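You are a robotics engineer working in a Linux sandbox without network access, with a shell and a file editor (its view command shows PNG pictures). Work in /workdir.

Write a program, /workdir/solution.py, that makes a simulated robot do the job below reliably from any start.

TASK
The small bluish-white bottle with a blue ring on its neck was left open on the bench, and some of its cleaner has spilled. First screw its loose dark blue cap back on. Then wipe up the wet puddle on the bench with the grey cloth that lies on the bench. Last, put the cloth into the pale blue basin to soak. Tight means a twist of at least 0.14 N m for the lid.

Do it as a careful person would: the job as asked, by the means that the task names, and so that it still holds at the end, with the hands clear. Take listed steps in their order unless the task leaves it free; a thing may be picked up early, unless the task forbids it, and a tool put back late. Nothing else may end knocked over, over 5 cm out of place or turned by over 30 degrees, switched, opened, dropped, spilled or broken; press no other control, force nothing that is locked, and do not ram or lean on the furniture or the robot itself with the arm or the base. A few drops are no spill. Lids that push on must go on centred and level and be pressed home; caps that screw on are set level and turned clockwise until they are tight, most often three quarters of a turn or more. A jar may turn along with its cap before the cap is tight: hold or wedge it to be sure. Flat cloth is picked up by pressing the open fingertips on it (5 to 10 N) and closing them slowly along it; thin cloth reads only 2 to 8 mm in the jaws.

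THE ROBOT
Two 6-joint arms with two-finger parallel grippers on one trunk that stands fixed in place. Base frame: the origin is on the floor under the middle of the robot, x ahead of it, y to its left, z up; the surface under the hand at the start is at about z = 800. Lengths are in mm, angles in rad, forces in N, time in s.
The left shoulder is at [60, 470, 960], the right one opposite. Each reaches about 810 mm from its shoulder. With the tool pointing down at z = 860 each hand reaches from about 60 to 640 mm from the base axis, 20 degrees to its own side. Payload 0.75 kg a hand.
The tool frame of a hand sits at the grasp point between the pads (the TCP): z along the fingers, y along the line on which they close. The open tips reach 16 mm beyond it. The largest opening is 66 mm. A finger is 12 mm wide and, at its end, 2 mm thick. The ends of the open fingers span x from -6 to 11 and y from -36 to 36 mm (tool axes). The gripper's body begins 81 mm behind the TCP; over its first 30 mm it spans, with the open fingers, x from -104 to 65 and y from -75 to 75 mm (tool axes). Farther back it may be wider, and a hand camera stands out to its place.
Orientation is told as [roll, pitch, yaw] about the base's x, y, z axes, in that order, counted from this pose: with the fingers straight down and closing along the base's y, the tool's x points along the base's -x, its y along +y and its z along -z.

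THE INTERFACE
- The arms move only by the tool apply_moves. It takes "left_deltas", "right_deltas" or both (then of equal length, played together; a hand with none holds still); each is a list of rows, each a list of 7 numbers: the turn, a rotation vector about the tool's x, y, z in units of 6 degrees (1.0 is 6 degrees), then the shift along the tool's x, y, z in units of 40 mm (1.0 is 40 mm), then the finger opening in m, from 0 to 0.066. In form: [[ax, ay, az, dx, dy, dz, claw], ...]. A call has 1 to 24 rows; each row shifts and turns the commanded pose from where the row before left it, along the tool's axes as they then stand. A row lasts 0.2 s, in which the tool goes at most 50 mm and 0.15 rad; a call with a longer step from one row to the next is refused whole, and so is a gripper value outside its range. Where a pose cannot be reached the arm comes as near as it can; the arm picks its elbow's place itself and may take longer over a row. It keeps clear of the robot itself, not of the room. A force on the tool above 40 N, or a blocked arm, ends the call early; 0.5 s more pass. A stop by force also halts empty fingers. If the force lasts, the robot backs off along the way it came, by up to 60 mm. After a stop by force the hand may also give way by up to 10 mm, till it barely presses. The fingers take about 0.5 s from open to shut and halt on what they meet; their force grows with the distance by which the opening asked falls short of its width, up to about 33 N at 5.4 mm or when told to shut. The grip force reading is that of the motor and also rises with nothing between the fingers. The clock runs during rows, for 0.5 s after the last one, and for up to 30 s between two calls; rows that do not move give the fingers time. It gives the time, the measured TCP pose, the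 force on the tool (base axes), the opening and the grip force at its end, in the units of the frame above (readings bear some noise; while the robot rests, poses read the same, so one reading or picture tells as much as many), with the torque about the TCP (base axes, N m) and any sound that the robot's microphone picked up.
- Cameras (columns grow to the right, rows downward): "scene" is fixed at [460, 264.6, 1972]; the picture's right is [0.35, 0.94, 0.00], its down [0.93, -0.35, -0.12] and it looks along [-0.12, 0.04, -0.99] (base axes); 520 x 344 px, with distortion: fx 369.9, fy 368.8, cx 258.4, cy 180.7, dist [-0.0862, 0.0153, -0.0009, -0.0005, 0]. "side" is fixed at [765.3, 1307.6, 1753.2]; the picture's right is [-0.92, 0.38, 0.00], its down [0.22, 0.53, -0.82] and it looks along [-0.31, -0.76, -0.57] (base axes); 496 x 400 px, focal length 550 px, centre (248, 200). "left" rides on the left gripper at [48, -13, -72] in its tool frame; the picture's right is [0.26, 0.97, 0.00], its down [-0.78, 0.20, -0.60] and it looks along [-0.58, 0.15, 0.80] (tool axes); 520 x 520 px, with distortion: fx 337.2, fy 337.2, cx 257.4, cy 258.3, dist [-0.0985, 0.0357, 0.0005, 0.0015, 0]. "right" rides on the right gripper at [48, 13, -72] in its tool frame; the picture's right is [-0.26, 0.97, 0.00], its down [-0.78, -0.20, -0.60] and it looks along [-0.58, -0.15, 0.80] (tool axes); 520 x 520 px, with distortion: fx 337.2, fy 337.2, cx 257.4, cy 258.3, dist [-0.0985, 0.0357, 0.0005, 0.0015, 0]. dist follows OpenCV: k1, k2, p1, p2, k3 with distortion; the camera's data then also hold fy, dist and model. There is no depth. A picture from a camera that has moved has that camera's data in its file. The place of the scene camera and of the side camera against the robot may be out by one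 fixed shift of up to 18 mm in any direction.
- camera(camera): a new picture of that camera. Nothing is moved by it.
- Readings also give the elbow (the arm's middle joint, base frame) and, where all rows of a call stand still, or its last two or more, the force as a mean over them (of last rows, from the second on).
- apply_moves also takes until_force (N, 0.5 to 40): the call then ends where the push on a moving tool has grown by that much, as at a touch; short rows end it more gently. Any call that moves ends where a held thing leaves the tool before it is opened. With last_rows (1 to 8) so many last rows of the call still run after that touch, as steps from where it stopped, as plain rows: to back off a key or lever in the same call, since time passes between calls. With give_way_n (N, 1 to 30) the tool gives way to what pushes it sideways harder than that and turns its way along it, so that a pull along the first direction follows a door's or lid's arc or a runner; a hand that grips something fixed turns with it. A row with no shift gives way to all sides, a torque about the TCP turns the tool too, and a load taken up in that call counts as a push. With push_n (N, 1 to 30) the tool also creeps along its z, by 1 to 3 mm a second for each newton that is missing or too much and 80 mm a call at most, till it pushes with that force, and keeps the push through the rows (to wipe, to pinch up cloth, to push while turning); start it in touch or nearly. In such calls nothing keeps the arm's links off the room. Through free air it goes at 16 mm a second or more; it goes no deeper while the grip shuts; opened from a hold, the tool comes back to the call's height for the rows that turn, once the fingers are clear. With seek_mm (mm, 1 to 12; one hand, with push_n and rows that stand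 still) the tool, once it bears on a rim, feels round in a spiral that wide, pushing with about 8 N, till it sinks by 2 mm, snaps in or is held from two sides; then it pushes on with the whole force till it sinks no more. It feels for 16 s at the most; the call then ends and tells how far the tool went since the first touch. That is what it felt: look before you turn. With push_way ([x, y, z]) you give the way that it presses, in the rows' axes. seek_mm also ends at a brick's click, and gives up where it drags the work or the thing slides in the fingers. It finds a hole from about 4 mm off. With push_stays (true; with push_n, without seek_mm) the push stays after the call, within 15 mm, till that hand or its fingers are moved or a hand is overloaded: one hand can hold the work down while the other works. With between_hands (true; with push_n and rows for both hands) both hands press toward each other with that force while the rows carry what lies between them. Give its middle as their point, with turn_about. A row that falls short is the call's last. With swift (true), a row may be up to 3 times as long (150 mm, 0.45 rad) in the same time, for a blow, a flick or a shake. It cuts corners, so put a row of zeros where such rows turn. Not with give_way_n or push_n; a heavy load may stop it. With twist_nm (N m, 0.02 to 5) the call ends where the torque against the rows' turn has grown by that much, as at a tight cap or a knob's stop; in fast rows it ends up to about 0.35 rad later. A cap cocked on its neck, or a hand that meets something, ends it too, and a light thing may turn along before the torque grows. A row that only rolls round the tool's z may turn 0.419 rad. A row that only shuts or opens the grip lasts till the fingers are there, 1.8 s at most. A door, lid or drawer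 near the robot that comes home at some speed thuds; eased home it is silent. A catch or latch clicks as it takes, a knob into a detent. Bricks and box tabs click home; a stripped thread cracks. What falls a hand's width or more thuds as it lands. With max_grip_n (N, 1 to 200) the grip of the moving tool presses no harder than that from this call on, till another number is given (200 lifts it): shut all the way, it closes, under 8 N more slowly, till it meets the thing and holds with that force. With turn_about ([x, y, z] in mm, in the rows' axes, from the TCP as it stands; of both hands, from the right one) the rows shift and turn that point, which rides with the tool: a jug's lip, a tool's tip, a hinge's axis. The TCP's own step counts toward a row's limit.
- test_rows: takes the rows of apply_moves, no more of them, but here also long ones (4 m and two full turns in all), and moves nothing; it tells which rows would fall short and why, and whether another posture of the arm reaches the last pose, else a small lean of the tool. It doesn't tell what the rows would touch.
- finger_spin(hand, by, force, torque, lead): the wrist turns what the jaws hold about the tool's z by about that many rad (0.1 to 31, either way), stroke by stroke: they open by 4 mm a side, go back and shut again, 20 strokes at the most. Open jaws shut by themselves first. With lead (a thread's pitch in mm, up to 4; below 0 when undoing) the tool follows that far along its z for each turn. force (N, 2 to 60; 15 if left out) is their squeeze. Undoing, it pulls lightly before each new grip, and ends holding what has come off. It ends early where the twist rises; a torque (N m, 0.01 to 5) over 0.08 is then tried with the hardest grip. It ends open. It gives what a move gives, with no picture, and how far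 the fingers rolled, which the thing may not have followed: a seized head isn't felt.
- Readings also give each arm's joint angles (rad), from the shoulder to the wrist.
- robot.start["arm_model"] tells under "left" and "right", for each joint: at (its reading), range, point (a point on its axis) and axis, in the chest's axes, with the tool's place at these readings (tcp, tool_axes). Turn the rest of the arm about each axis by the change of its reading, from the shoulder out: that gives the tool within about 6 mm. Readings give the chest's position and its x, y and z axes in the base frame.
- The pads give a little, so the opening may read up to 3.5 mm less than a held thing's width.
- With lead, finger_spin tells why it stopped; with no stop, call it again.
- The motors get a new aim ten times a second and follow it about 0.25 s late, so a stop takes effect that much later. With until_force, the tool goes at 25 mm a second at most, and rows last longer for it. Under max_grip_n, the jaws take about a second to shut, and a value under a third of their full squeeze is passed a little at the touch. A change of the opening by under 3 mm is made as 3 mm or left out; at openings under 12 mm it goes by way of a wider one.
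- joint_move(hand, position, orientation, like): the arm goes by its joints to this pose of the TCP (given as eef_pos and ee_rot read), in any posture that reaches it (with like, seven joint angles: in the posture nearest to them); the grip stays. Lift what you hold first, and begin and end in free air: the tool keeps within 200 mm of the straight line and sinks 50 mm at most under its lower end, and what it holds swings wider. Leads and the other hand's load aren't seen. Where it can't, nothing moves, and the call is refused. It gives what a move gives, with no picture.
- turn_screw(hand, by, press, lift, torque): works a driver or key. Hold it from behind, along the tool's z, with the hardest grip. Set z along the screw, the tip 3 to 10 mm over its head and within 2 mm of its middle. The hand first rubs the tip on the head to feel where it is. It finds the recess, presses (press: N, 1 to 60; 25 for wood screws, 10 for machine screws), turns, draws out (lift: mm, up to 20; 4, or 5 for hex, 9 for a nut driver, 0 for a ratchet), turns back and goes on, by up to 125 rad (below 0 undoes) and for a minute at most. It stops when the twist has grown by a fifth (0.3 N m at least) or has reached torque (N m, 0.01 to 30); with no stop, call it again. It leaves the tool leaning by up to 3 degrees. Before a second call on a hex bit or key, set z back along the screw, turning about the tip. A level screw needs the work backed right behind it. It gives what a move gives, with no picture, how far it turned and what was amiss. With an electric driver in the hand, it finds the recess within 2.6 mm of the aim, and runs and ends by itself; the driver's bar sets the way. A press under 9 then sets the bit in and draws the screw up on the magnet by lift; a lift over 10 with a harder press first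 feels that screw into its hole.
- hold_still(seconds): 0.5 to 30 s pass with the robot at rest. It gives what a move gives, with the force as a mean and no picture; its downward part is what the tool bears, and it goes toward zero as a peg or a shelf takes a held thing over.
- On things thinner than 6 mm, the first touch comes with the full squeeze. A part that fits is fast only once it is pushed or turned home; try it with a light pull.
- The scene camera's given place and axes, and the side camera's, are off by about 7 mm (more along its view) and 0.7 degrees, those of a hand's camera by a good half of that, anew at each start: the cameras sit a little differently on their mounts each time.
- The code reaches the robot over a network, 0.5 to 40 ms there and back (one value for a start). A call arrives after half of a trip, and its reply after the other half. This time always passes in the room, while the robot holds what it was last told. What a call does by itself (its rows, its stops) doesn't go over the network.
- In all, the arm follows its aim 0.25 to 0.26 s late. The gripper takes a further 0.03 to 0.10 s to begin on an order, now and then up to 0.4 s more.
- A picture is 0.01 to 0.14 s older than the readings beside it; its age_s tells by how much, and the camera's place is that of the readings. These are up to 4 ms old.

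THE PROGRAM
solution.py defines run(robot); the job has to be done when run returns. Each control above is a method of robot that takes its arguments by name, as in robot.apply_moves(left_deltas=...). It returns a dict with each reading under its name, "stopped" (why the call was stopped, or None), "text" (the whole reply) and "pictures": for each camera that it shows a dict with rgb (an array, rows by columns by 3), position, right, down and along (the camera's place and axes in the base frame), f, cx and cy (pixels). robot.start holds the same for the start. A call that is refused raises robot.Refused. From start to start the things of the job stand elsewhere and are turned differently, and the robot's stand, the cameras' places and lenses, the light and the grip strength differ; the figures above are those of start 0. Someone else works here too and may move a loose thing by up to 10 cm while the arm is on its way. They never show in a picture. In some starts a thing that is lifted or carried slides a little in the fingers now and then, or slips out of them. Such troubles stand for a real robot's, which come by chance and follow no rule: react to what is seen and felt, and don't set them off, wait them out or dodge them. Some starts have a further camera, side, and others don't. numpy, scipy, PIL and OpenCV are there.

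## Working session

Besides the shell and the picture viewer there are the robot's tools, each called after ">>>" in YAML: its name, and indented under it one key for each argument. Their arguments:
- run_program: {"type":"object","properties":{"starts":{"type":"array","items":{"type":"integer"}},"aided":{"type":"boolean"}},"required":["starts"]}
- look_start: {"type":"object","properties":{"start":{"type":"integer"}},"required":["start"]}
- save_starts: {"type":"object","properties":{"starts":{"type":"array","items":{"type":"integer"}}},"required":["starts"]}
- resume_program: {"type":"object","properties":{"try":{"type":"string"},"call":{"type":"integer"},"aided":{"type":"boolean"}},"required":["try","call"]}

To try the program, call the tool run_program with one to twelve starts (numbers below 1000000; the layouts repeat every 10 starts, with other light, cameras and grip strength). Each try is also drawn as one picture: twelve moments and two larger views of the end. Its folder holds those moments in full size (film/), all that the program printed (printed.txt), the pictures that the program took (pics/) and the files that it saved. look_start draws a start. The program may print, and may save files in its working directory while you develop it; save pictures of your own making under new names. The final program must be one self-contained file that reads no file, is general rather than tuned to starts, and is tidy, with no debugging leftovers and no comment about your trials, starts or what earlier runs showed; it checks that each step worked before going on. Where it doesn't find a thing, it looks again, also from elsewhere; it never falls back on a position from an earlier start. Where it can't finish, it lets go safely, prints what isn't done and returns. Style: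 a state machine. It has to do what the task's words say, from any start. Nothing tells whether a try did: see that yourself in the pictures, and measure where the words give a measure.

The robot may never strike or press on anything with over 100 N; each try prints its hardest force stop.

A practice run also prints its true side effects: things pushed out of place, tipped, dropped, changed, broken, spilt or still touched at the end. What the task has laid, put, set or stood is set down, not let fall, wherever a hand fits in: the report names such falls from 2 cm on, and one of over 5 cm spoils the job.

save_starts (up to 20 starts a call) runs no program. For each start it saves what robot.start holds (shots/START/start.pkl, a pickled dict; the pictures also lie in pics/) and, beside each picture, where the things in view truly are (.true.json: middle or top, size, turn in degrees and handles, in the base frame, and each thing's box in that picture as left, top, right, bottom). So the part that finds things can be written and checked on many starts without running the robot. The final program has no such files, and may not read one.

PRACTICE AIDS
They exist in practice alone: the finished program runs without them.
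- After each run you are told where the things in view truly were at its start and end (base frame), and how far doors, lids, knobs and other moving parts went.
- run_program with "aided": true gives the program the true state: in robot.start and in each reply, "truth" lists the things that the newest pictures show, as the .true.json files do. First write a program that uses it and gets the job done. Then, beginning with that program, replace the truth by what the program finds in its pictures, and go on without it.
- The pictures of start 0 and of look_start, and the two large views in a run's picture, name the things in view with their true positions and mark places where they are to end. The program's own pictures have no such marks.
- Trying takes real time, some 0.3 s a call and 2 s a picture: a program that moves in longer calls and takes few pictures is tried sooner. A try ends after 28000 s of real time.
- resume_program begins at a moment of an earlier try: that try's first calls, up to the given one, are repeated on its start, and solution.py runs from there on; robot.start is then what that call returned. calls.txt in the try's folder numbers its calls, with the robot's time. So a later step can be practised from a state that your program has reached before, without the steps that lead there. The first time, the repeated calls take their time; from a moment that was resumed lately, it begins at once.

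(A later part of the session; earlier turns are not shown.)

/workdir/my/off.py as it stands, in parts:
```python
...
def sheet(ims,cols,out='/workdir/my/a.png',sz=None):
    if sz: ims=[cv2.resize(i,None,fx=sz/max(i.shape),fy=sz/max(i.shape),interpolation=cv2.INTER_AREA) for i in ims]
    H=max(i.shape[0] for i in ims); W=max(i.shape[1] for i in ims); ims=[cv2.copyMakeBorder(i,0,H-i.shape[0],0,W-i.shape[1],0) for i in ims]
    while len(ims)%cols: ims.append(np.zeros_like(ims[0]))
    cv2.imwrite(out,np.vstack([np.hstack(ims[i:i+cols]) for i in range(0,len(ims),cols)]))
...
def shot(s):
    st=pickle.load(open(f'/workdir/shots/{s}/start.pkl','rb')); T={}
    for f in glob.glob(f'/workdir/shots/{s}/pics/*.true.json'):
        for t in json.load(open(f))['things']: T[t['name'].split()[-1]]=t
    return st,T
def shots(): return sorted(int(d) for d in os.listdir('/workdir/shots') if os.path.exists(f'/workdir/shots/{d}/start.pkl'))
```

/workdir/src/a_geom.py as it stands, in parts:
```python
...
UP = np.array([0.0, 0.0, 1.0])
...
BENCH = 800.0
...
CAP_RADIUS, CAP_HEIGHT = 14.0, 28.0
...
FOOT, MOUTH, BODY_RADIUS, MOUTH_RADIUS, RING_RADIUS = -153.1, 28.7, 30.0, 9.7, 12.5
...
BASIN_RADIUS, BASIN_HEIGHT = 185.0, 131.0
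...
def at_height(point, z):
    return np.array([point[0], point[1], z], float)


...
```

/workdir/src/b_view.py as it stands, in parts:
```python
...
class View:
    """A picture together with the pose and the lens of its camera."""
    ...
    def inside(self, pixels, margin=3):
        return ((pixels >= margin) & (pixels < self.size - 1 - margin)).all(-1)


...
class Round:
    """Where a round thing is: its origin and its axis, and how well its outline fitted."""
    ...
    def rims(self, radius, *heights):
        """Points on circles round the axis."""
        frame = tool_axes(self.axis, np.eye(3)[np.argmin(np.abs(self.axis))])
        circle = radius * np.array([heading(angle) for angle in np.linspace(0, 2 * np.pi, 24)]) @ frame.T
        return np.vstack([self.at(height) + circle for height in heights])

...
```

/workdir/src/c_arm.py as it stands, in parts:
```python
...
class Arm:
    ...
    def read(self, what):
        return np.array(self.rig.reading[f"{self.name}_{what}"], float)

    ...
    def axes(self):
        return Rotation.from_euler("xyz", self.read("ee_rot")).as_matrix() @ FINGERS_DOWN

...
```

View /workdir/my/a.png

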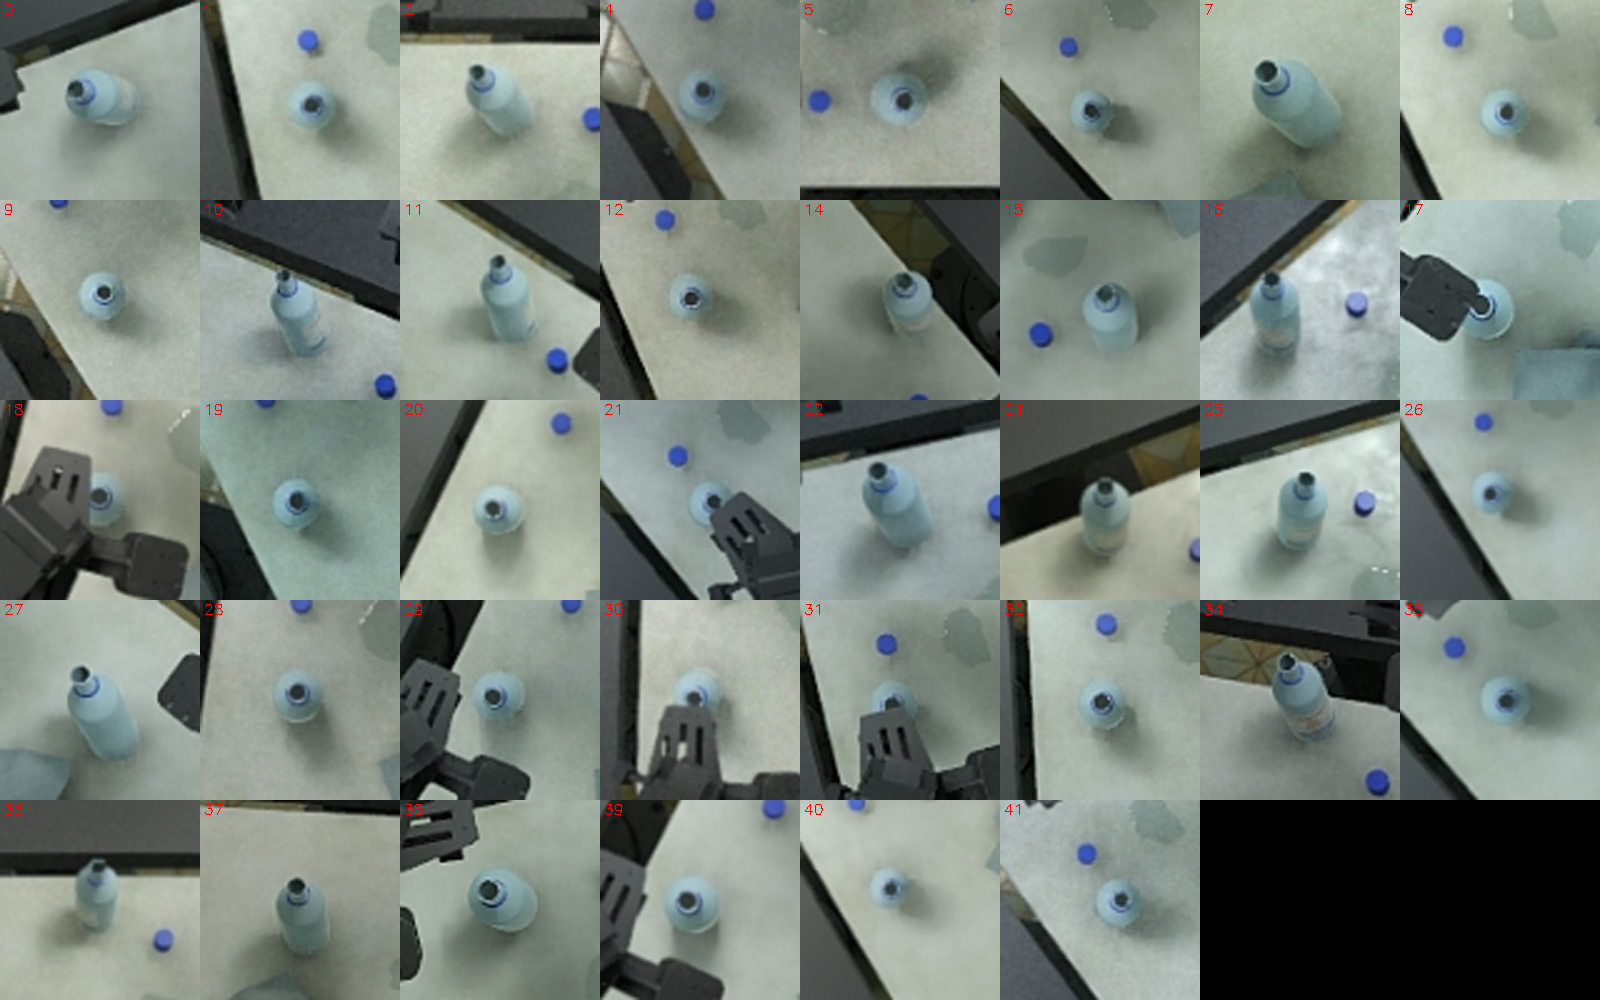

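```bash
cd /workdir && cat > src/b_wide.py <<'EOF'
# ---------------------------------------------------------------- overview of the bench

CELL = 2.5
GRID = np.stack(np.broadcast_arrays(np.arange(200, 760, CELL)[:, None], np.arange(-400, 800, CELL), BENCH), -1)


def blur(image, mm):
    return cv2.GaussianBlur(image.astype(np.float32), (0, 0), mm / CELL)


def ring_mean(image, inner, outer):
    """The mean of a map between two distances from each cell."""
    distance = CELL * np.hypot(*np.mgrid[-20:21, -20:21])
    kernel = ((distance >= inner) & (distance <= outer)).astype(np.float32)
    return cv2.filter2D(image.astype(np.float32), -1, kernel / kernel.sum())


def depth(mask):
    """How far each cell of a map lies inside a mask."""
    return CELL * cv2.distanceTransform(mask.astype(np.uint8), cv2.DIST_L2, 5)


def grow(mask, mm):
    return depth(~mask) <= mm


def patches(mask, neck, least, most=np.inf):
    """The parts of a mask, cut apart where narrower than `neck`, whose areas lie between two bounds."""
    labels, _ = ndimage.label(depth(mask) > neck / 2)
    areas = np.bincount(labels.ravel()) * CELL ** 2
    return [ndimage.binary_fill_holes(grow(labels == i, neck / 2))
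            for i, area in enumerate(areas) if i and least <= area <= most]


def edge_step(image, patch, usable):
    """By how much a map is higher just inside a patch than just outside; 0 if its edge is mostly hidden."""
    inner, outer = (depth(patch) > 3) & (depth(patch) < 9), grow(patch, 9) & ~grow(patch, 3)
    if usable[outer].mean() < 0.6:
        return 0.0
    return float(np.median(image[inner]) - np.median(image[outer & usable]))


def ramp(values, low, high):
    return np.clip((values - low) / (high - low), 0, 1)


class Overview:
    """A picture redrawn as a map of the bench.

    Colours are logarithms, counted from those of the bare bench: `light` is the brightness,
    `green` and `blue` are these channels over the red one.
    """

    def __init__(self, view):
        self.view = view
        ahead = (GRID - view.eye) @ view.axes[2] > 0.6 * np.linalg.norm(GRID - view.eye, axis=2)
        self.seen = ahead & view.inside(view.pixels(GRID.reshape(-1, 3))).reshape(ahead.shape)
        r, g, b = np.log(cv2.GaussianBlur(view.rgb, (0, 0), 0.8) + 3).transpose(2, 0, 1)
        self.tones = np.dstack([g, g - r, b - r])
        shown = self.layer(self.tones)[self.seen]
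        if len(shown):
            bench = (shown[:, 0] > np.percentile(shown[:, 0], 90) - 0.6) & (np.abs(shown[:, 2]) < 0.22)
            self.tones -= np.median(shown[bench] if bench.any() else shown, 0)
        self.light, self.green, self.blue = self.layer(self.tones).transpose(2, 0, 1)
        self.usable = self.seen & (self.light > -0.9)

    def layer(self, image, height=0):
        """What an image of the picture's size shows on a level plane over the bench."""
        pixels = self.view.pixels(GRID.reshape(-1, 3) + height * UP).reshape(*GRID.shape[:2], 2)
        return cv2.remap(image, pixels.astype(np.float32), None, cv2.INTER_LINEAR)

    def lift(self, points, height):
        """Where things truly are that show at these points of the map but stand higher."""
        eye = self.view.eye
        return eye + (points - eye) * (1 - height / (eye[2] - BENCH))

    def hide(self, points):
        """Leaves out the part of the map that lies behind a convex thing."""
        mask = np.zeros(self.tones.shape[:2], np.uint8)
        cv2.fillConvexPoly(mask, cv2.convexHull(self.view.pixels(points).round().astype(np.int32)), 1)
        self.usable &= self.layer(mask) == 0

    def basin(self):
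        """The middle of the basin's foot, from the part of its rim that shows."""
        found = patches(self.seen & (self.blue > 0.3) & (self.green > 0.12) & (self.light > -0.45), 10, 12000)
        if not found:
            return None
        basin = max(found, key=np.sum)
        clear = depth(np.pad(self.seen & (self.light > -0.8), 1))[1:-1, 1:-1] > 10
        rim = self.lift(GRID[basin & (depth(basin) <= CELL) & clear], BASIN_HEIGHT)
        if len(rim) < 80:
            return None
        middles = self.lift(GRID[basin].mean(0), BASIN_HEIGHT) + np.mgrid[-120:121:4, -120:121:4, 0:1].reshape(3, -1).T
        misses = np.linalg.norm(middles[:, None] - rim[::3], axis=2) - BASIN_RADIUS - 2
        votes = np.exp(-(misses / 9) ** 2).mean(1)
        self.score = votes.max()
        return at_height(middles[np.argmax(votes)], BENCH) if votes.max() > 0.3 else None

    def bottle(self):
        """The middle of the bottle's foot: a pale blue column under a blue ring and a dark top."""
        light, green, blue = self.tones.transpose(2, 0, 1)
        pale = ramp(blue, 0.05, 0.14) * (light > -0.8)
        column = np.array([self.layer(pale, height) for height in (10, 50, 90, 125)])
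        body = ring_mean(column.mean(0), 0, BODY_RADIUS - 4) - ring_mean(column.min(0), BODY_RADIUS + 5, BODY_RADIUS + 15)
        ring = ring_mean(self.layer(ramp(blue - green, 0.06, 0.2), -FOOT), 8, RING_RADIUS + 3)
        top = ring_mean(self.layer(np.maximum(ramp(-light, 0.2, 0.7), ramp(blue - green, 0.3, 0.5)), MOUTH - FOOT), 0, 8)
        score = self.seen * np.maximum(body, 0) * (0.2 + ring) * (0.2 + top)
        self.score = score.max(); self.map=score
        return GRID.reshape(-1, 3)[np.argmax(score)] if score.max() > 0.1 else None

    def cap(self):
        """The middle of the cap: a small, deep blue spot on the bench."""
        deep = self.blue - self.green
        spots = [spot for spot in patches(self.seen & (deep > 0.25), 8, 150, 2000)
                 if deep[spot].max() > 0.42 and self.usable[grow(spot, 10) & ~grow(spot, 4)].mean() > 0.4]
        if not spots:
            return None
        return self.lift(GRID[max(spots, key=lambda spot: deep[spot].sum())].mean(0), CAP_HEIGHT / 2)

    def cloth(self):
        """The points of the bench that the cloth covers: a large, bluish grey patch with a sharp edge."""
        blue = blur(self.blue, 3)
        grey = self.usable & (blue > 0.08) & (blue < 0.3) & (self.light < 0)
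        found = [patch for patch in patches(ndimage.binary_closing(grey, iterations=2), 20, 2000, 60000)
                 if edge_step(self.blue, patch, self.usable) > 0.06 and np.median(self.light[patch]) < -0.1]
        return self.lift(GRID[max(found, key=np.sum)], 15) if found else None

    def wetness(self):
        """How much greener each bare cell is than the bench around it (liquid: 0.04), and which cells are bare."""
        bare = depth(self.usable & (np.abs(blur(self.blue, 2)) < 0.11) & (self.green < 0.13) & (self.light > -0.6)) > 4
        green = blur(self.green * bare, 3) / (blur(bare, 3) + 1e-3)
        dry = bare
        for _ in range(3):
            ground = blur(green * dry, 35) / (blur(dry, 35) + 1e-4)
            dry = bare & (green < ground + 0.012)
        return (green - ground) * bare, bare

    def puddle(self):
        """The points of the bench that are wet: a greener, darker patch with a sharp edge all round."""
        wetness, bare = self.wetness()
        found = [(min(edge_step(wetness, patch, bare) / 0.04, -edge_step(self.light, patch, bare) / 0.12), patch)
                 for threshold in (0.015, 0.022, 0.03) for patch in patches(wetness > threshold, 8, 800, 15000)]
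        self.cands=[(round(float(score),2),GRID[patch].mean(0)[:2].round()) for score,patch in found]
        score, patch = max(found, key=lambda pair: pair[0], default=(0, None))
        self.score = score
        return GRID[patch] if score > 0.4 else None


EOF
cat > my/b2.py <<'EOF'
from off import *
import time
cam=sys.argv[1]
for s in shots():
    st,T=shot(s); t0=time.time(); o=Overview(View(st['pictures'][cam])); o.cands=[]; o.score=0
    e=lambda p,n,d=(0,0): None if p is None else (p[:2]-T[n]['centre'][:2]-np.array(d)).round().astype(int).tolist() if n in T else p.round()
    ba=o.basin(); sba=o.score; b=o.bottle(); sb=o.score
    second=o.map[np.linalg.norm(GRID[...,:2]-T['bottle']['centre'][:2],axis=2)>60].max()
    if b is not None: o.hide(Round(b,UP).rims(36,0,130))
    if ba is not None: o.hide(np.vstack([Round(ba,UP).rims(195,131),Round(ba,UP).rims(130,0)]))
    cap=o.cap(); cl=o.cloth(); p=o.puddle()
    other=max([c[0] for c in o.cands if np.linalg.norm(c[1]-T['lid']['centre'][:2]-[110,-20])>50],default=0) if 'lid' in T else None
    print(s,'cap',e(cap,'lid'),'bottle',e(b,'bottle'),'%.2f/%.2f'%(sb,second),'basin',e(ba,'basin'),'%.2f'%sba,'cloth',None if cl is None else (e(cl.mean(0),'cloth'),int(len(cl)*6.25)),'puddle',None if p is None else (e(p.mean(0),'lid',(110,-20)),int(len(p)*6.25)),'%.2f/%.2f'%(o.score,other),round(time.time()-t0,2))
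EOF
python3 my/b2.py scene; python3 my/b2.py side
```

```text
0 cap [-8, -3] bottle [-8, -4] 0.79/0.46 basin [3, 7] 0.51 cloth ([-6, -6], 19481) puddle ([-5, 1], 4306) 0.80/0.28 0.26
1 cap [13, -9] bottle [13, -8] 1.05/0.83 basin [-2, -22] 0.55 cloth ([13, -11], 18581) puddle ([15, -6], 3931) 0.88/0.42 0.23
2 cap [-11, -11] bottle [-8, -6] 0.81/0.18 basin [8, -4] 0.38 cloth ([-13, -10], 17225) puddle ([-9, -10], 3968) 0.73/0.00 0.21
4 cap [6, 6] bottle [4, 3] 0.99/0.61 basin [-3, -2] 0.62 cloth ([3, -2], 20287) puddle ([8, 4], 3593) 0.72/0.40 0.22
5 cap [1, 4] bottle [1, 2] 0.88/0.64 basin [-11, 1] 0.55 cloth ([1, 1], 19362) puddle ([4, 2], 3656) 0.75/0.57 0.23
6 cap [-19, 0] bottle [-18, -4] 0.98/0.69 basin [-7, -1] 0.64 cloth ([-20, -9], 19350) puddle ([-17, 0], 3631) 0.78/0.44 0.22
7 cap [-7, -9] bottle [-6, -10] 0.91/0.32 basin [-6, -19] 0.57 cloth ([-10, 6], 14356) puddle ([-3, -8], 4193) 0.90/0.00 0.21
8 cap [-6, -18] bottle [-4, -15] 0.84/0.61 basin [-24, -37] 0.46 cloth ([-8, -22], 18825) puddle ([-3, -18], 3431) 0.73/0.32 0.23
9 cap [3, 7] bottle [2, 3] 0.74/0.52 basin [-11, 1] 0.59 cloth ([3, 0], 20300) puddle ([5, 7], 4306) 0.74/0.37 0.22
10 cap [11, -2] bottle [12, 1] 0.62/0.13 basin [16, 14] 0.52 cloth ([14, 0], 18881) puddle ([13, 1], 3768) 0.75/0.36 0.23
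11 cap [-15, -1] bottle [-12, 0] 0.74/0.12 basin [-5, 13] 0.64 cloth ([-11, -1], 18181) puddle ([-12, 1], 4112) 0.79/0.00 0.21
12 cap [-14, 12] bottle [-12, 11] 0.93/0.65 basin [-32, 4] 0.47 cloth ([-16, 9], 18206) puddle ([-14, 14], 4050) 0.79/0.30 0.22
14 cap [-7, 5] bottle [-9, 3] 0.80/0.33 basin [1, 14] 0.74 cloth ([-6, -1], 19575) puddle ([-4, 6], 3800) 0.92/0.00 0.21
15 cap [-12, -9] bottle [-14, -8] 0.80/0.77 basin [-30, -8] 0.67 cloth ([-16, -14], 20125) puddle ([-12, -11], 3543) 0.74/0.33 0.22
16 cap [-14, -31] bottle [-16, -26] 0.69/0.16 basin [2, -27] 0.53 cloth ([-14, -35], 19093) puddle ([-14, -37], 2762) 0.73/0.45 0.23
17 cap [-13, -16] bottle [-8, -14] 0.62/0.25 basin [-23, -28] 0.59 cloth ([-15, 0], 17556) puddle ([-10, -14], 3893) 0.82/0.00 0.22
18 cap [-3, 3] bottle [-2, 2] 0.72/0.44 basin [-15, -17] 0.52 cloth ([-8, 8], 17568) puddle ([-2, 3], 3306) 0.75/0.00 0.22
19 cap [-6, 4] bottle [-8, -2] 1.08/0.50 basin [-9, 0] 0.69 cloth ([-7, -9], 20450) puddle ([-4, 1], 4550) 0.78/0.49 0.25
20 cap [1, -10] bottle [2, -9] 0.71/0.56 basin [-11, -25] 0.46 cloth ([0, -10], 17437) puddle ([4, -11], 4118) 0.67/0.30 0.22
21 cap None bottle [13, 68] 0.65/0.65 basin [7, -27] 0.59 cloth ([18, -24], 16775) puddle ([13, -13], 4325) 0.85/0.00 0.22
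22 cap [-8, -8] bottle [-5, -6] 0.94/0.40 basin [-12, -26] 0.48 cloth ([-15, 14], 14218) puddle ([-6, -6], 4093) 0.85/0.00 0.22
24 cap [16, 1] bottle [24, 360] 0.90/0.90 basin [12, -15] 0.50 cloth ([12, -5], 17656) puddle ([-156, -97], 1393) 1.02/1.02 0.24
25 cap [6, 1] bottle [4, 2] 0.65/0.16 basin [21, 1] 0.50 cloth ([5, -3], 18612) puddle ([9, -2], 2850) 0.78/0.51 0.22
26 cap [-4, 18] bottle [-4, 16] 0.92/0.65 basin [9, 17] 0.60 cloth ([-5, 14], 19331) puddle ([-3, 21], 3531) 0.65/0.37 0.23
27 cap [9, 2] bottle [9, 3] 0.80/0.18 basin [24, 14] 0.47 cloth ([9, -4], 18256) puddle ([11, 4], 4218) 0.86/0.00 0.2
28 cap [-8, 8] bottle [-7, 5] 0.98/0.53 basin [-18, 0] 0.59 cloth ([-5, 2], 19418) puddle ([-3, 5], 3200) 0.70/0.31 0.2
29 cap [-7, 8] bottle [-6, 6] 0.85/0.69 basin [-18, -2] 0.49 cloth ([-6, 4], 20356) puddle ([-4, 9], 3687) 0.71/0.00 0.23
30 cap [-3, 11] bottle [-4, 6] 0.67/0.60 basin [-13, 8] 0.54 cloth ([-4, 4], 19175) puddle ([-1, 11], 4412) 0.75/0.00 0.22
31 cap None bottle [3, 70] 0.59/0.59 basin [-23, -19] 0.53 cloth ([-12, -10], 19218) puddle ([-10, -4], 4100) 0.75/0.42 0.22
32 cap [1, -3] bottle [2, -4] 1.00/0.61 basin [-17, -14] 0.46 cloth ([-1, -6], 18437) puddle ([2, -2], 3581) 0.83/0.25 0.22
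34 cap [-11, -5] bottle [-12, -4] 0.78/0.56 basin [-10, -15] 0.52 cloth ([-9, -10], 19368) puddle ([-8, -4], 4181) 0.90/0.00 0.2
35 cap [7, -3] bottle [6, -4] 1.02/0.65 basin [-4, -12] 0.53 cloth ([4, -9], 20043) puddle ([8, -6], 3493) 0.72/0.37 0.22
36 cap [-15, -5] bottle [-14, -4] 0.66/0.15 basin [-18, -21] 0.48 cloth ([-20, 14], 13243) puddle ([28, -185], 3318) 1.02/1.02 0.23
37 cap [8, 4] bottle [12, 3] 0.72/0.30 basin [2, -6] 0.54 cloth ([3, 26], 13987) puddle ([11, 5], 4056) 0.78/0.00 0.21
38 cap [-2, 1] bottle [-2, 0] 0.79/0.47 basin [-2, -6] 0.56 cloth ([-4, -9], 19812) puddle ([2, -3], 3662) 0.88/0.34 0.22
39 cap [-8, -4] bottle [-8, -7] 0.80/0.52 basin [-14, -12] 0.69 cloth ([-8, -10], 19218) puddle ([-5, -4], 4093) 0.76/0.00 0.21
40 cap [0, 27] bottle [-4, 24] 0.85/0.77 basin [-3, 24] 0.55 cloth ([-6, 18], 17381) puddle ([1, 26], 4406) 0.63/0.00 0.24
41 cap [19, -16] bottle [16, -15] 0.80/0.57 basin [5, -32] 0.53 cloth ([18, -21], 20756) puddle ([20, -16], 3606) 0.72/0.43 0.22
0 cap [-5, -14] bottle [-11, -19] 0.51/0.33 basin [-2, 10] 0.55 cloth ([0, -13], 18187) puddle ([-2, -18], 3775) 0.70/0.32 0.27
1 cap [-11, -4] bottle [-12, -2] 0.80/0.43 basin [-3, -17] 0.57 cloth ([-18, 18], 13718) puddle None 0.33/0.33 0.22
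2 cap [-5, -23] bottle [-10, -32] 0.35/0.32 basin [-4, 6] 0.62 cloth ([2, -25], 17375) puddle ([0, -21], 4125) 0.73/0.00 0.25
4 cap [18, -1] bottle [41, 318] 0.58/0.58 basin [20, -6] 0.76 cloth ([14, -23], 17381) puddle ([168, -329], 1612) 0.90/0.90 0.25
5 cap [1, -3] bottle [101, 196] 0.68/0.68 basin [-7, -10] 0.61 cloth ([-4, -28], 15756) puddle ([1, -3], 3931) 0.72/0.00 0.22
6 cap [-6, -6] bottle [-6, -6] 0.58/0.09 basin [-10, -16] 0.66 cloth ([-12, -8], 20056) puddle ([-6, -5], 4006) 0.80/0.00 0.2
7 cap [-3, -10] bottle [-1, -4] 0.48/0.47 basin [-2, 17] 0.83 cloth ([-1, -28], 13131) puddle ([2, -16], 3031) 0.72/0.70 0.22
8 cap [14, 0] bottle [8, 355] 0.63/0.63 basin [3, -4] 0.70 cloth ([8, -23], 15206) puddle ([148, -313], 2481) 1.06/1.06 0.25
9 cap [-6, 2] bottle [-40, 603] 0.73/0.73 basin [-1, -12] 0.54 cloth ([-13, 18], 15012) puddle ([-11, 18], 1368) 0.98/0.37 0.23
10 cap [0, 2] bottle [-26, 628] 1.00/1.00 basin [9, 9] 0.66 cloth ([-5, 22], 15181) puddle ([3, 4], 4325) 1.07/0.46 0.24
11 cap [-10, -1] bottle [-12, 0] 0.37/0.14 basin [-21, 12] 0.51 cloth ([-8, 22], 13687) puddle ([-9, 0], 4125) 0.78/0.00 0.22
12 cap [-3, -3] bottle [-10, -6] 0.65/0.49 basin [2, 10] 0.82 cloth ([7, 1], 19556) puddle ([-5, 12], 2481) 0.93/0.64 0.22
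14 cap [-4, -27] bottle [-9, -32] 0.49/0.46 basin [-5, -5] 0.75 cloth ([1, -29], 18881) puddle ([0, -25], 4312) 0.89/0.00 0.23
15 cap [9, -15] bottle [154, 162] 0.83/0.83 basin [2, -22] 0.46 cloth ([1, -13], 22200) puddle ([10, -16], 3450) 0.81/0.00 0.23
16 cap [12, -8] bottle [12, -8] 0.40/0.16 basin [2, -13] 0.49 cloth ([5, -5], 24531) puddle ([14, -5], 4037) 0.68/0.00 0.22
17 cap [-2, -14] bottle [-1, -17] 0.44/0.35 basin [1, 7] 0.74 cloth ([0, -36], 15012) puddle ([1, -13], 4100) 0.75/0.00 0.17
18 cap [-9, -10] bottle [-10, -10] 0.58/0.41 basin [-7, 12] 0.77 cloth ([-6, -13], 17131) puddle ([-5, -9], 3587) 0.82/0.00 0.16
19 cap [-9, 8] bottle [390, 183] 0.88/0.88 basin [4, 20] 0.61 cloth ([-6, 6], 16950) puddle ([-5, 9], 4200) 0.93/0.26 0.2
20 cap [-3, 6] bottle [-4, 1] 0.81/0.47 basin [-4, -44] 0.46 cloth ([-9, 9], 16662) puddle ([0, 0], 4100) 0.76/0.44 0.25
21 cap [-4, 2] bottle [-4, 2] 0.88/0.80 basin [3, -9] 0.63 cloth None puddle None 0.36/0.36 0.2
22 cap [0, 2] bottle [-100, 788] 1.06/1.06 basin [-1, -5] 0.61 cloth ([-7, 18], 14837) puddle ([3, 3], 3750) 0.99/0.49 0.23
24 cap [20, 2] bottle [16, -2] 0.45/0.38 basin [9, 6] 0.66 cloth ([20, 1], 20168) puddle ([149, -322], 2343) 0.83/0.83 0.25
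25 cap None bottle [4, 4] 0.79/0.25 basin [12, -6] 0.65 cloth ([-3, 23], 15818) puddle ([8, 3], 3675) 0.80/0.55 0.21
26 cap [-7, -13] bottle [-16, -18] 0.44/0.32 basin [8, 5] 0.61 cloth ([1, -15], 17656) puddle ([-6, -19], 3825) 0.71/0.44 0.21
27 cap [-12, 6] bottle [-144, 490] 0.54/0.54 basin [-16, -10] 0.72 cloth ([-21, 26], 14768) puddle ([-10, 6], 4087) 0.92/0.00 0.22
28 cap [8, -13] bottle [8, -12] 0.63/0.44 basin [8, 11] 0.80 cloth ([18, -13], 16781) puddle ([11, -12], 3550) 0.80/0.32 0.22
29 cap [-1, -5] bottle [0, -7] 0.38/0.15 basin [5, -16] 0.43 cloth ([-6, -8], 20718) puddle ([-1, -12], 3325) 0.70/0.00 0.21
30 cap [16, -2] bottle [16, -4] 0.24/0.10 basin [17, -5] 0.52 cloth ([17, 1], 21900) puddle ([153, -323], 1850) 1.13/1.13 0.25
31 cap None bottle [33, 222] 0.41/0.41 basin [-5, 10] 0.65 cloth ([-1, -13], 17525) puddle ([-1, -11], 4231) 0.64/0.00 0.24
32 cap [2, -17] bottle [2, -14] 0.14/0.13 basin [-15, 7] 0.55 cloth None puddle ([107, -260], 14350) 0.77/0.77 0.23
34 cap [-11, -20] bottle [-19, -27] 0.71/0.50 basin [-8, 4] 0.78 cloth ([-10, -44], 14131) puddle ([-7, -18], 4543) 0.69/0.00 0.21
35 cap [4, 6] bottle [4, 6] 0.50/0.18 basin [-12, -1] 0.47 cloth ([-5, -12], 16181) puddle ([3, 4], 3462) 0.57/0.00 0.19
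36 cap None bottle [-1, -6] 0.59/0.13 basin [-3, 5] 0.74 cloth ([-5, -7], 18118) puddle ([123, -317], 2787) 1.20/1.20 0.24
37 cap [-8, -30] bottle [-126, 500] 0.38/0.38 basin [-8, -4] 0.70 cloth ([-155, -86], 18612) puddle ([0, -48], 1562) 0.58/0.00 0.24
38 cap [-12, 18] bottle [-12, 18] 0.52/0.43 basin [-13, 8] 0.89 cloth ([-18, 33], 15481) puddle ([-7, 18], 3556) 0.90/0.50 0.22
39 cap [-4, 0] bottle [-6, -2] 0.55/0.31 basin [1, 16] 0.72 cloth ([-3, -2], 17556) puddle ([-1, -4], 3575) 0.83/0.00 0.21
40 cap [-8, 7] bottle [-8, 6] 0.89/0.53 basin [-16, -8] 0.54 cloth ([-17, 22], 14218) puddle ([-6, 8], 3906) 0.81/0.55 0.25
41 cap [-13, -11] bottle [-12, -12] 0.64/0.21 basin [-6, 11] 0.68 cloth ([-7, -9], 18356) puddle ([-9, -7], 4175) 0.92/0.37 0.21
```

```bash
cd /workdir && python3 - <<'EOF'
p='src/b_wide.py'; s=open(p).read()
a=s.index('    def bottle(self):'); b=s.index('    def cap(self):')
s=s[:a]+'''    def bottle(self, capped):
        """The middle of the bottle's foot: a pale blue column under a blue ring and a dark mouth or the cap."""
        light, green, blue = self.tones.transpose(2, 0, 1)
        deep = ramp(blue - green, 0.25, 0.45)
        pale = ramp(blue, 0.04, 0.13) * (light > -0.8) * (1 - deep)
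        column = np.array([self.layer(pale, height) for height in (10, 50, 90, 125)])
        body = ring_mean(column.mean(0), 12, BODY_RADIUS - 3) - ring_mean(column.min(0), BODY_RADIUS + 5, BODY_RADIUS + 15)
        ring = ring_mean(self.layer(ramp(blue - green, 0.06, 0.2), -FOOT), 8, RING_RADIUS + 3)
        top = ring_mean(self.layer(deep if capped else ramp(-light, 0.2, 0.7) * (1 - deep), MOUTH - FOOT), 0, 8)
        score = self.usable * np.maximum(body, 0) * np.sqrt((0.05 + ring) * (0.05 + top))
        self.score = score.max(); self.map=score
        return GRID.reshape(-1, 3)[np.argmax(score)] if score.max() > 0.25 else None

'''+s[b:]
a=s.index('    def cloth(self):'); b=s.index('    def wetness(self):')
s=s[:a]+'''    def cloth(self):
        """The points of the bench that the cloth covers: a large, bluish grey patch with a sharp edge."""
        blue, green = blur(self.blue, 3), blur(self.green, 3)
        grey = self.usable & (blue + green > 0.135) & (blue < 0.3) & (green < blue + 0.02) & (self.light < 0.05)
        found = [patch for patch in patches(depth(grow(depth(grey) > 3, 11)) > 8, 20, 2000, 60000)
                 if edge_step(self.blue, patch, self.usable) > 0.06 and np.median(self.light[patch]) < -0.1]
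        if not found:
            return None
        cloth = max(found, key=np.sum)
        self.usable &= ~grow(cloth, 8)
        return self.lift(GRID[cloth], 15)

'''+s[b:]
open(p,'w').write(s)
EOF
cat > my/b2.py <<'EOF'
from off import *
import time
cam=sys.argv[1]; ims=[]
for s in shots():
    st,T=shot(s); t0=time.time(); o=Overview(View(st['pictures'][cam])); o.cands=[]; o.score=0
    e=lambda p,n,d=(0,0): None if p is None else (p[:2]-T[n]['centre'][:2]-np.array(d)).round().astype(int).tolist() if n in T else p.round()
    ba=o.basin(); sba=o.score
    if ba is not None: o.hide(np.vstack([Round(ba,UP).rims(200,131),Round(ba,UP).rims(130,0)]))
    b=o.bottle(False); sb=o.score
    second=o.map[np.linalg.norm(GRID[...,:2]-T['bottle']['centre'][:2],axis=2)>60].max()
    if b is not None: o.hide(Round(b,UP).rims(36,0,130))
    cap=o.cap(); cl=o.cloth(); p=o.puddle()
    other=max([c[0] for c in o.cands if np.linalg.norm(c[1]-T['lid']['centre'][:2]-[110,-20])>50],default=0) if 'lid' in T else None
    print(s,'cap',e(cap,'lid'),'bottle',e(b,'bottle'),'%.2f/%.2f'%(sb,second),'basin',e(ba,'basin'),'%.2f'%sba,'cloth',None if cl is None else (e(cl.mean(0),'cloth'),int(len(cl)*6.25)),'puddle',None if p is None else (e(p.mean(0),'lid',(110,-20)),int(len(p)*6.25)),'%.2f/%.2f'%(o.score,other),round(time.time()-t0,2))
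    im=o.layer(o.view.rgb)[...,::-1].astype(np.uint8).copy()
    cs,_=cv2.findContours(o.usable.astype(np.uint8),cv2.RETR_LIST,cv2.CHAIN_APPROX_NONE); cv2.drawContours(im,cs,-1,(0,0,255),1)
    cell=lambda q:(int((q[1]+400)/CELL),int((q[0]-200)/CELL))
    if p is not None: cv2.circle(im,cell(p.mean(0)),18,(0,255,0),1)
    if ba is not None: cv2.circle(im,cell(ba),3,(0,0,255),-1)
    im=im[::-1,::-1].copy(); cv2.putText(im,str(s),(3,20),0,0.7,(0,255,255),2); ims.append(im)
sheet(ims,5,sz=384)
EOF
python3 my/b2.py scene; python3 my/b2.py side
```

```text
0 cap [-8, -3] bottle [-6, -4] 0.69/0.09 basin [3, 7] 0.51 cloth ([-6, -6], 20450) puddle ([-5, 1], 4306) 0.80/0.28 0.28
1 cap [13, -9] bottle [16, -5] 0.85/0.10 basin [-2, -22] 0.55 cloth ([13, -12], 19500) puddle ([15, -6], 3931) 0.88/0.00 0.24
2 cap [-11, -11] bottle [-8, -6] 0.73/0.09 basin [8, -4] 0.38 cloth ([-13, -11], 18150) puddle ([-9, -10], 3975) 0.73/0.00 0.23
4 cap [6, 6] bottle [4, 3] 0.84/0.10 basin [-3, -2] 0.62 cloth ([3, -2], 21125) puddle ([8, 4], 3593) 0.72/0.40 0.52
5 cap [1, 4] bottle [1, 2] 0.80/0.11 basin [-11, 1] 0.55 cloth ([1, 2], 20356) puddle ([4, 2], 3656) 0.75/0.57 0.4
6 cap [-19, 0] bottle [-21, -6] 0.77/0.52 basin [-7, -1] 0.64 cloth ([-20, -9], 20256) puddle ([-17, 0], 3631) 0.78/0.45 0.75
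7 cap [-7, -9] bottle [-6, -10] 0.79/0.13 basin [-6, -19] 0.57 cloth ([-5, -16], 19518) puddle ([-3, -8], 4193) 0.90/0.00 0.28
8 cap [-6, -18] bottle [-4, -15] 0.79/0.12 basin [-24, -37] 0.46 cloth ([-8, -22], 20168) puddle ([-3, -18], 3431) 0.73/0.33 0.26
9 cap [3, 7] bottle [2, 3] 0.71/0.11 basin [-11, 1] 0.59 cloth ([3, 0], 21150) puddle ([5, 7], 4306) 0.74/0.37 0.26
10 cap [11, -2] bottle [12, -2] 0.58/0.14 basin [16, 14] 0.52 cloth ([14, 0], 19431) puddle ([13, 1], 3768) 0.75/0.35 0.24
11 cap [-15, -1] bottle [-12, 0] 0.68/0.11 basin [-5, 13] 0.64 cloth ([-11, -1], 18862) puddle ([-12, 1], 4112) 0.79/0.00 0.24
12 cap [-14, 12] bottle [-12, 11] 0.85/0.12 basin [-32, 4] 0.47 cloth ([-16, 10], 19500) puddle ([-14, 14], 4050) 0.79/0.30 0.23
14 cap [-7, 5] bottle [-9, 3] 0.67/0.09 basin [1, 14] 0.74 cloth ([-6, 0], 20437) puddle ([-4, 6], 3800) 0.92/0.00 0.22
15 cap [-12, -9] bottle [-14, -8] 0.73/0.50 basin [-30, -8] 0.67 cloth ([-17, -14], 21206) puddle ([-12, -11], 3543) 0.74/0.33 0.23
16 cap [-14, -31] bottle [-16, -26] 0.62/0.13 basin [2, -27] 0.53 cloth ([-14, -37], 20637) puddle ([-14, -37], 2762) 0.73/0.45 0.24
17 cap [-13, -16] bottle [-8, -14] 0.59/0.25 basin [-23, -28] 0.59 cloth ([-14, -4], 19431) puddle ([-10, -14], 3893) 0.82/0.00 0.24
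18 cap [-3, 3] bottle [-2, 2] 0.68/0.13 basin [-15, -17] 0.52 cloth ([-8, 8], 18631) puddle ([-2, 3], 3306) 0.75/0.00 0.22
19 cap [-6, 4] bottle [-8, 0] 0.91/0.11 basin [-9, 0] 0.69 cloth ([-7, -9], 21362) puddle ([-4, 1], 4550) 0.78/0.51 0.27
20 cap [1, -10] bottle [2, -12] 0.69/0.09 basin [-11, -25] 0.46 cloth ([0, -10], 18425) puddle ([4, -11], 4118) 0.67/0.29 0.24
21 cap [11, -11] bottle [8, -10] 0.61/0.15 basin [7, -27] 0.59 cloth ([17, -24], 17300) puddle ([12, -13], 4337) 0.84/0.00 0.22
22 cap [-8, -8] bottle [-5, -6] 0.80/0.10 basin [-12, -26] 0.48 cloth ([-9, -12], 19381) puddle ([-6, -6], 4093) 0.85/0.00 0.22
24 cap [16, 1] bottle [11, 3] 0.54/0.15 basin [12, -15] 0.50 cloth ([13, -7], 19231) puddle ([18, 1], 3668) 0.79/0.00 0.23
25 cap [6, 1] bottle [4, 2] 0.59/0.14 basin [21, 1] 0.50 cloth ([5, -6], 20237) puddle ([9, -2], 2850) 0.78/0.51 0.25
26 cap [-4, 18] bottle [-4, 16] 0.83/0.10 basin [9, 17] 0.60 cloth ([-5, 15], 20268) puddle ([-3, 21], 3531) 0.65/0.37 0.23
27 cap [9, 2] bottle [9, 3] 0.72/0.10 basin [24, 14] 0.47 cloth ([8, 0], 20000) puddle ([11, 4], 4218) 0.86/0.00 0.22
28 cap [-8, 8] bottle [-7, 5] 0.86/0.12 basin [-18, 0] 0.59 cloth ([-5, 2], 20412) puddle ([-3, 5], 3200) 0.70/0.31 0.22
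29 cap [-7, 8] bottle [-6, 6] 0.78/0.11 basin [-18, -2] 0.49 cloth ([-6, 4], 21418) puddle ([-4, 9], 3687) 0.71/0.00 0.22
30 cap [-3, 11] bottle [-4, 6] 0.63/0.10 basin [-13, 8] 0.54 cloth ([-4, 3], 20162) puddle ([-1, 11], 4412) 0.75/0.00 0.23
31 cap [-11, -4] bottle [-7, -5] 0.49/0.11 basin [-23, -19] 0.53 cloth ([-12, -10], 20100) puddle ([-10, -4], 4112) 0.75/0.00 0.21
32 cap [1, -3] bottle [2, -4] 0.88/0.25 basin [-17, -14] 0.46 cloth ([0, -6], 19450) puddle ([2, -2], 3581) 0.83/0.25 0.22
34 cap [-11, -5] bottle [-12, -4] 0.64/0.11 basin [-10, -15] 0.52 cloth ([-9, -9], 20212) puddle ([-8, -4], 4181) 0.90/0.00 0.21
35 cap [7, -3] bottle [4, -4] 0.88/0.12 basin [-4, -12] 0.53 cloth ([4, -9], 21093) puddle ([8, -6], 3493) 0.72/0.37 0.23
36 cap [-15, -5] bottle [-14, -4] 0.61/0.08 basin [-18, -21] 0.48 cloth ([-14, -11], 18143) puddle ([-12, -4], 3962) 0.73/0.00 0.21
37 cap [8, 4] bottle [12, 3] 0.68/0.14 basin [2, -6] 0.54 cloth ([9, 0], 19162) puddle ([11, 5], 4062) 0.78/0.00 0.22
38 cap [-2, 1] bottle [-2, 0] 0.71/0.11 basin [-2, -6] 0.56 cloth ([-4, -8], 20818) puddle ([2, -3], 3662) 0.88/0.34 0.23
39 cap [-8, -4] bottle [-8, -7] 0.75/0.10 basin [-14, -12] 0.69 cloth ([-8, -11], 20087) puddle ([-5, -4], 4093) 0.76/0.00 0.22
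40 cap [0, 27] bottle [-4, 26] 0.74/0.20 basin [-3, 24] 0.55 cloth ([-6, 17], 18418) puddle ([1, 26], 4406) 0.63/0.00 0.21
41 cap [19, -16] bottle [18, -15] 0.74/0.12 basin [5, -32] 0.53 cloth ([18, -21], 21643) puddle ([20, -16], 3606) 0.72/0.42 0.23
0 cap [-5, -14] bottle [-8, -19] 0.47/0.34 basin [-2, 10] 0.55 cloth ([5, -12], 17712) puddle ([-2, -18], 3775) 0.70/0.31 0.27
1 cap [-11, -4] bottle [-12, -2] 0.73/0.21 basin [-3, -17] 0.57 cloth ([-19, 14], 14637) puddle None 0.33/0.33 0.23
2 cap [-5, -23] bottle [-8, -32] 0.37/0.19 basin [-4, 6] 0.62 cloth ([9, -23], 16143) puddle ([0, -21], 4125) 0.73/0.63 0.24
4 cap [18, -1] bottle [41, 313] 0.46/0.46 basin [20, -6] 0.76 cloth ([18, 4], 23887) puddle ([20, 2], 4025) 0.73/0.00 0.23
5 cap [1, -3] bottle [101, 196] 0.55/0.55 basin [-7, -10] 0.61 cloth ([-7, 4], 24168) puddle ([1, -3], 3931) 0.72/0.00 0.22
6 cap [-6, -6] bottle [-8, -6] 0.58/0.09 basin [-10, -16] 0.66 cloth ([-13, -8], 20868) puddle ([-6, -5], 4006) 0.80/0.00 0.2
7 cap [-3, -10] bottle [-1, -4] 0.49/0.09 basin [-2, 17] 0.83 cloth ([2, -6], 16943) puddle ([2, -17], 3006) 0.70/0.70 0.2
8 cap [14, 0] bottle [10, 352] 0.50/0.50 basin [3, -4] 0.70 cloth ([-55, 10], 28525) puddle ([14, 3], 3400) 0.68/0.00 0.2
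9 cap [-6, 2] bottle [-6, 0] 0.57/0.17 basin [-1, -12] 0.54 cloth ([-14, 17], 15706) puddle ([-11, 18], 1368) 0.98/0.37 0.25
10 cap [0, 2] bottle [-1, 1] 0.79/0.28 basin [9, 9] 0.66 cloth ([-5, 21], 15787) puddle ([3, 4], 4325) 1.07/0.47 0.26
11 cap [-10, -1] bottle [-12, 0] 0.41/0.16 basin [-21, 12] 0.51 cloth ([-7, 25], 15150) puddle ([-9, 0], 4137) 0.79/0.00 0.22
12 cap [-3, -3] bottle [-8, -2] 0.52/0.40 basin [2, 10] 0.82 cloth ([3, 1], 22312) puddle ([-5, 12], 2475) 0.93/0.64 0.22
14 cap [-4, -27] bottle [-9, -32] 0.50/0.25 basin [-5, -5] 0.75 cloth ([2, -28], 19262) puddle ([0, -25], 4306) 0.89/0.00 0.21
15 cap [9, -15] bottle [8, -14] 0.56/0.28 basin [2, -22] 0.46 cloth ([4, -13], 22612) puddle ([10, -16], 3468) 0.81/0.00 0.22
16 cap [12, -8] bottle [12, -8] 0.44/0.15 basin [2, -13] 0.49 cloth ([4, -5], 25443) puddle ([14, -5], 4037) 0.68/0.00 0.23
17 cap [-2, -14] bottle [-1, -17] 0.45/0.10 basin [1, 7] 0.74 cloth ([2, -15], 19025) puddle ([1, -14], 4056) 0.71/0.00 0.22
18 cap [-9, -10] bottle [-10, -10] 0.55/0.14 basin [-7, 12] 0.77 cloth ([-5, -10], 17800) puddle ([-5, -9], 3587) 0.82/0.00 0.19
19 cap [-9, 8] bottle [-8, 8] 0.72/0.11 basin [4, 20] 0.61 cloth ([-6, 5], 18075) puddle ([-5, 9], 4200) 0.93/0.24 0.23
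20 cap [-3, 6] bottle [-4, 1] 0.72/0.36 basin [-4, -44] 0.46 cloth ([-9, 7], 17931) puddle ([0, 0], 4100) 0.76/0.44 0.24
21 cap [-4, 2] bottle [-4, 2] 0.77/0.21 basin [3, -9] 0.63 cloth ([-8, 10], 17050) puddle None 0.36/0.36 0.22
22 cap [0, 2] bottle [0, 1] 0.62/0.16 basin [-1, -5] 0.61 cloth ([-7, 18], 15375) puddle ([3, 3], 3750) 0.99/0.50 0.23
24 cap [20, 2] bottle [16, -2] 0.46/0.33 basin [9, 6] 0.66 cloth ([18, 3], 20375) puddle ([22, -12], 2106) 0.77/0.00 0.2
25 cap None bottle [4, 4] 0.70/0.28 basin [12, -6] 0.65 cloth ([-2, 19], 17262) puddle ([8, 3], 3675) 0.80/0.55 0.23
26 cap [-7, -13] bottle [-16, -24] 0.42/0.27 basin [8, 5] 0.61 cloth ([3, -13], 18025) puddle ([-6, -19], 3831) 0.71/0.41 0.21
27 cap [-12, 6] bottle [-11, 6] 0.48/0.27 basin [-16, -10] 0.72 cloth ([-22, 26], 15306) puddle ([-10, 6], 4087) 0.92/0.00 0.23
28 cap [8, -13] bottle [8, -12] 0.58/0.22 basin [8, 11] 0.80 cloth ([21, -13], 16925) puddle ([11, -12], 3550) 0.80/0.32 0.2
29 cap [-1, -5] bottle [0, -7] 0.43/0.17 basin [5, -16] 0.43 cloth ([-7, -7], 21562) puddle ([-1, -12], 3318) 0.69/0.00 0.22
30 cap [16, -2] bottle [16, -4] 0.30/0.10 basin [17, -5] 0.52 cloth ([17, 1], 22681) puddle ([17, -14], 2981) 0.87/0.00 0.23
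31 cap [-5, -15] bottle [-4, -18] 0.39/0.11 basin [-5, 10] 0.65 cloth ([1, -7], 18406) puddle ([-1, -11], 4243) 0.64/0.00 0.21
32 cap [2, -17] bottle None 0.19/0.12 basin [-15, 7] 0.55 cloth None puddle ([107, -260], 14350) 0.77/0.77 0.25
34 cap [-11, -20] bottle [-19, -24] 0.60/0.33 basin [-8, 4] 0.78 cloth ([-7, -18], 18706) puddle ([-7, -19], 4481) 0.70/0.00 0.22
35 cap [4, 6] bottle [4, 6] 0.50/0.19 basin [-12, -1] 0.47 cloth ([-1, 13], 22068) puddle ([3, 4], 3462) 0.57/0.00 0.2
36 cap None bottle [-1, -6] 0.58/0.10 basin [-3, 5] 0.74 cloth ([-5, -7], 19156) puddle ([-4, -24], 2075) 0.72/0.00 0.2
37 cap [-8, -30] bottle [-6, -32] 0.30/0.09 basin [-8, -4] 0.70 cloth ([-4, -52], 14012) puddle ([0, -48], 1562) 0.58/0.00 0.19
38 cap [-12, 18] bottle [-10, 15] 0.49/0.19 basin [-13, 8] 0.89 cloth ([-19, 33], 15881) puddle ([-7, 18], 3556) 0.90/0.50 0.22
39 cap [-4, 0] bottle [-6, 0] 0.53/0.20 basin [1, 16] 0.72 cloth ([-1, -1], 17350) puddle ([-1, -6], 3406) 0.82/0.00 0.2
40 cap [-8, 7] bottle [-8, 6] 0.77/0.24 basin [-16, -8] 0.54 cloth ([-17, 22], 15000) puddle ([-6, 8], 3900) 0.81/0.55 0.22
41 cap [-13, -11] bottle [-10, -12] 0.58/0.22 basin [-6, 11] 0.68 cloth ([-7, -7], 19643) puddle ([-9, -7], 4175) 0.92/0.37 0.22
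```

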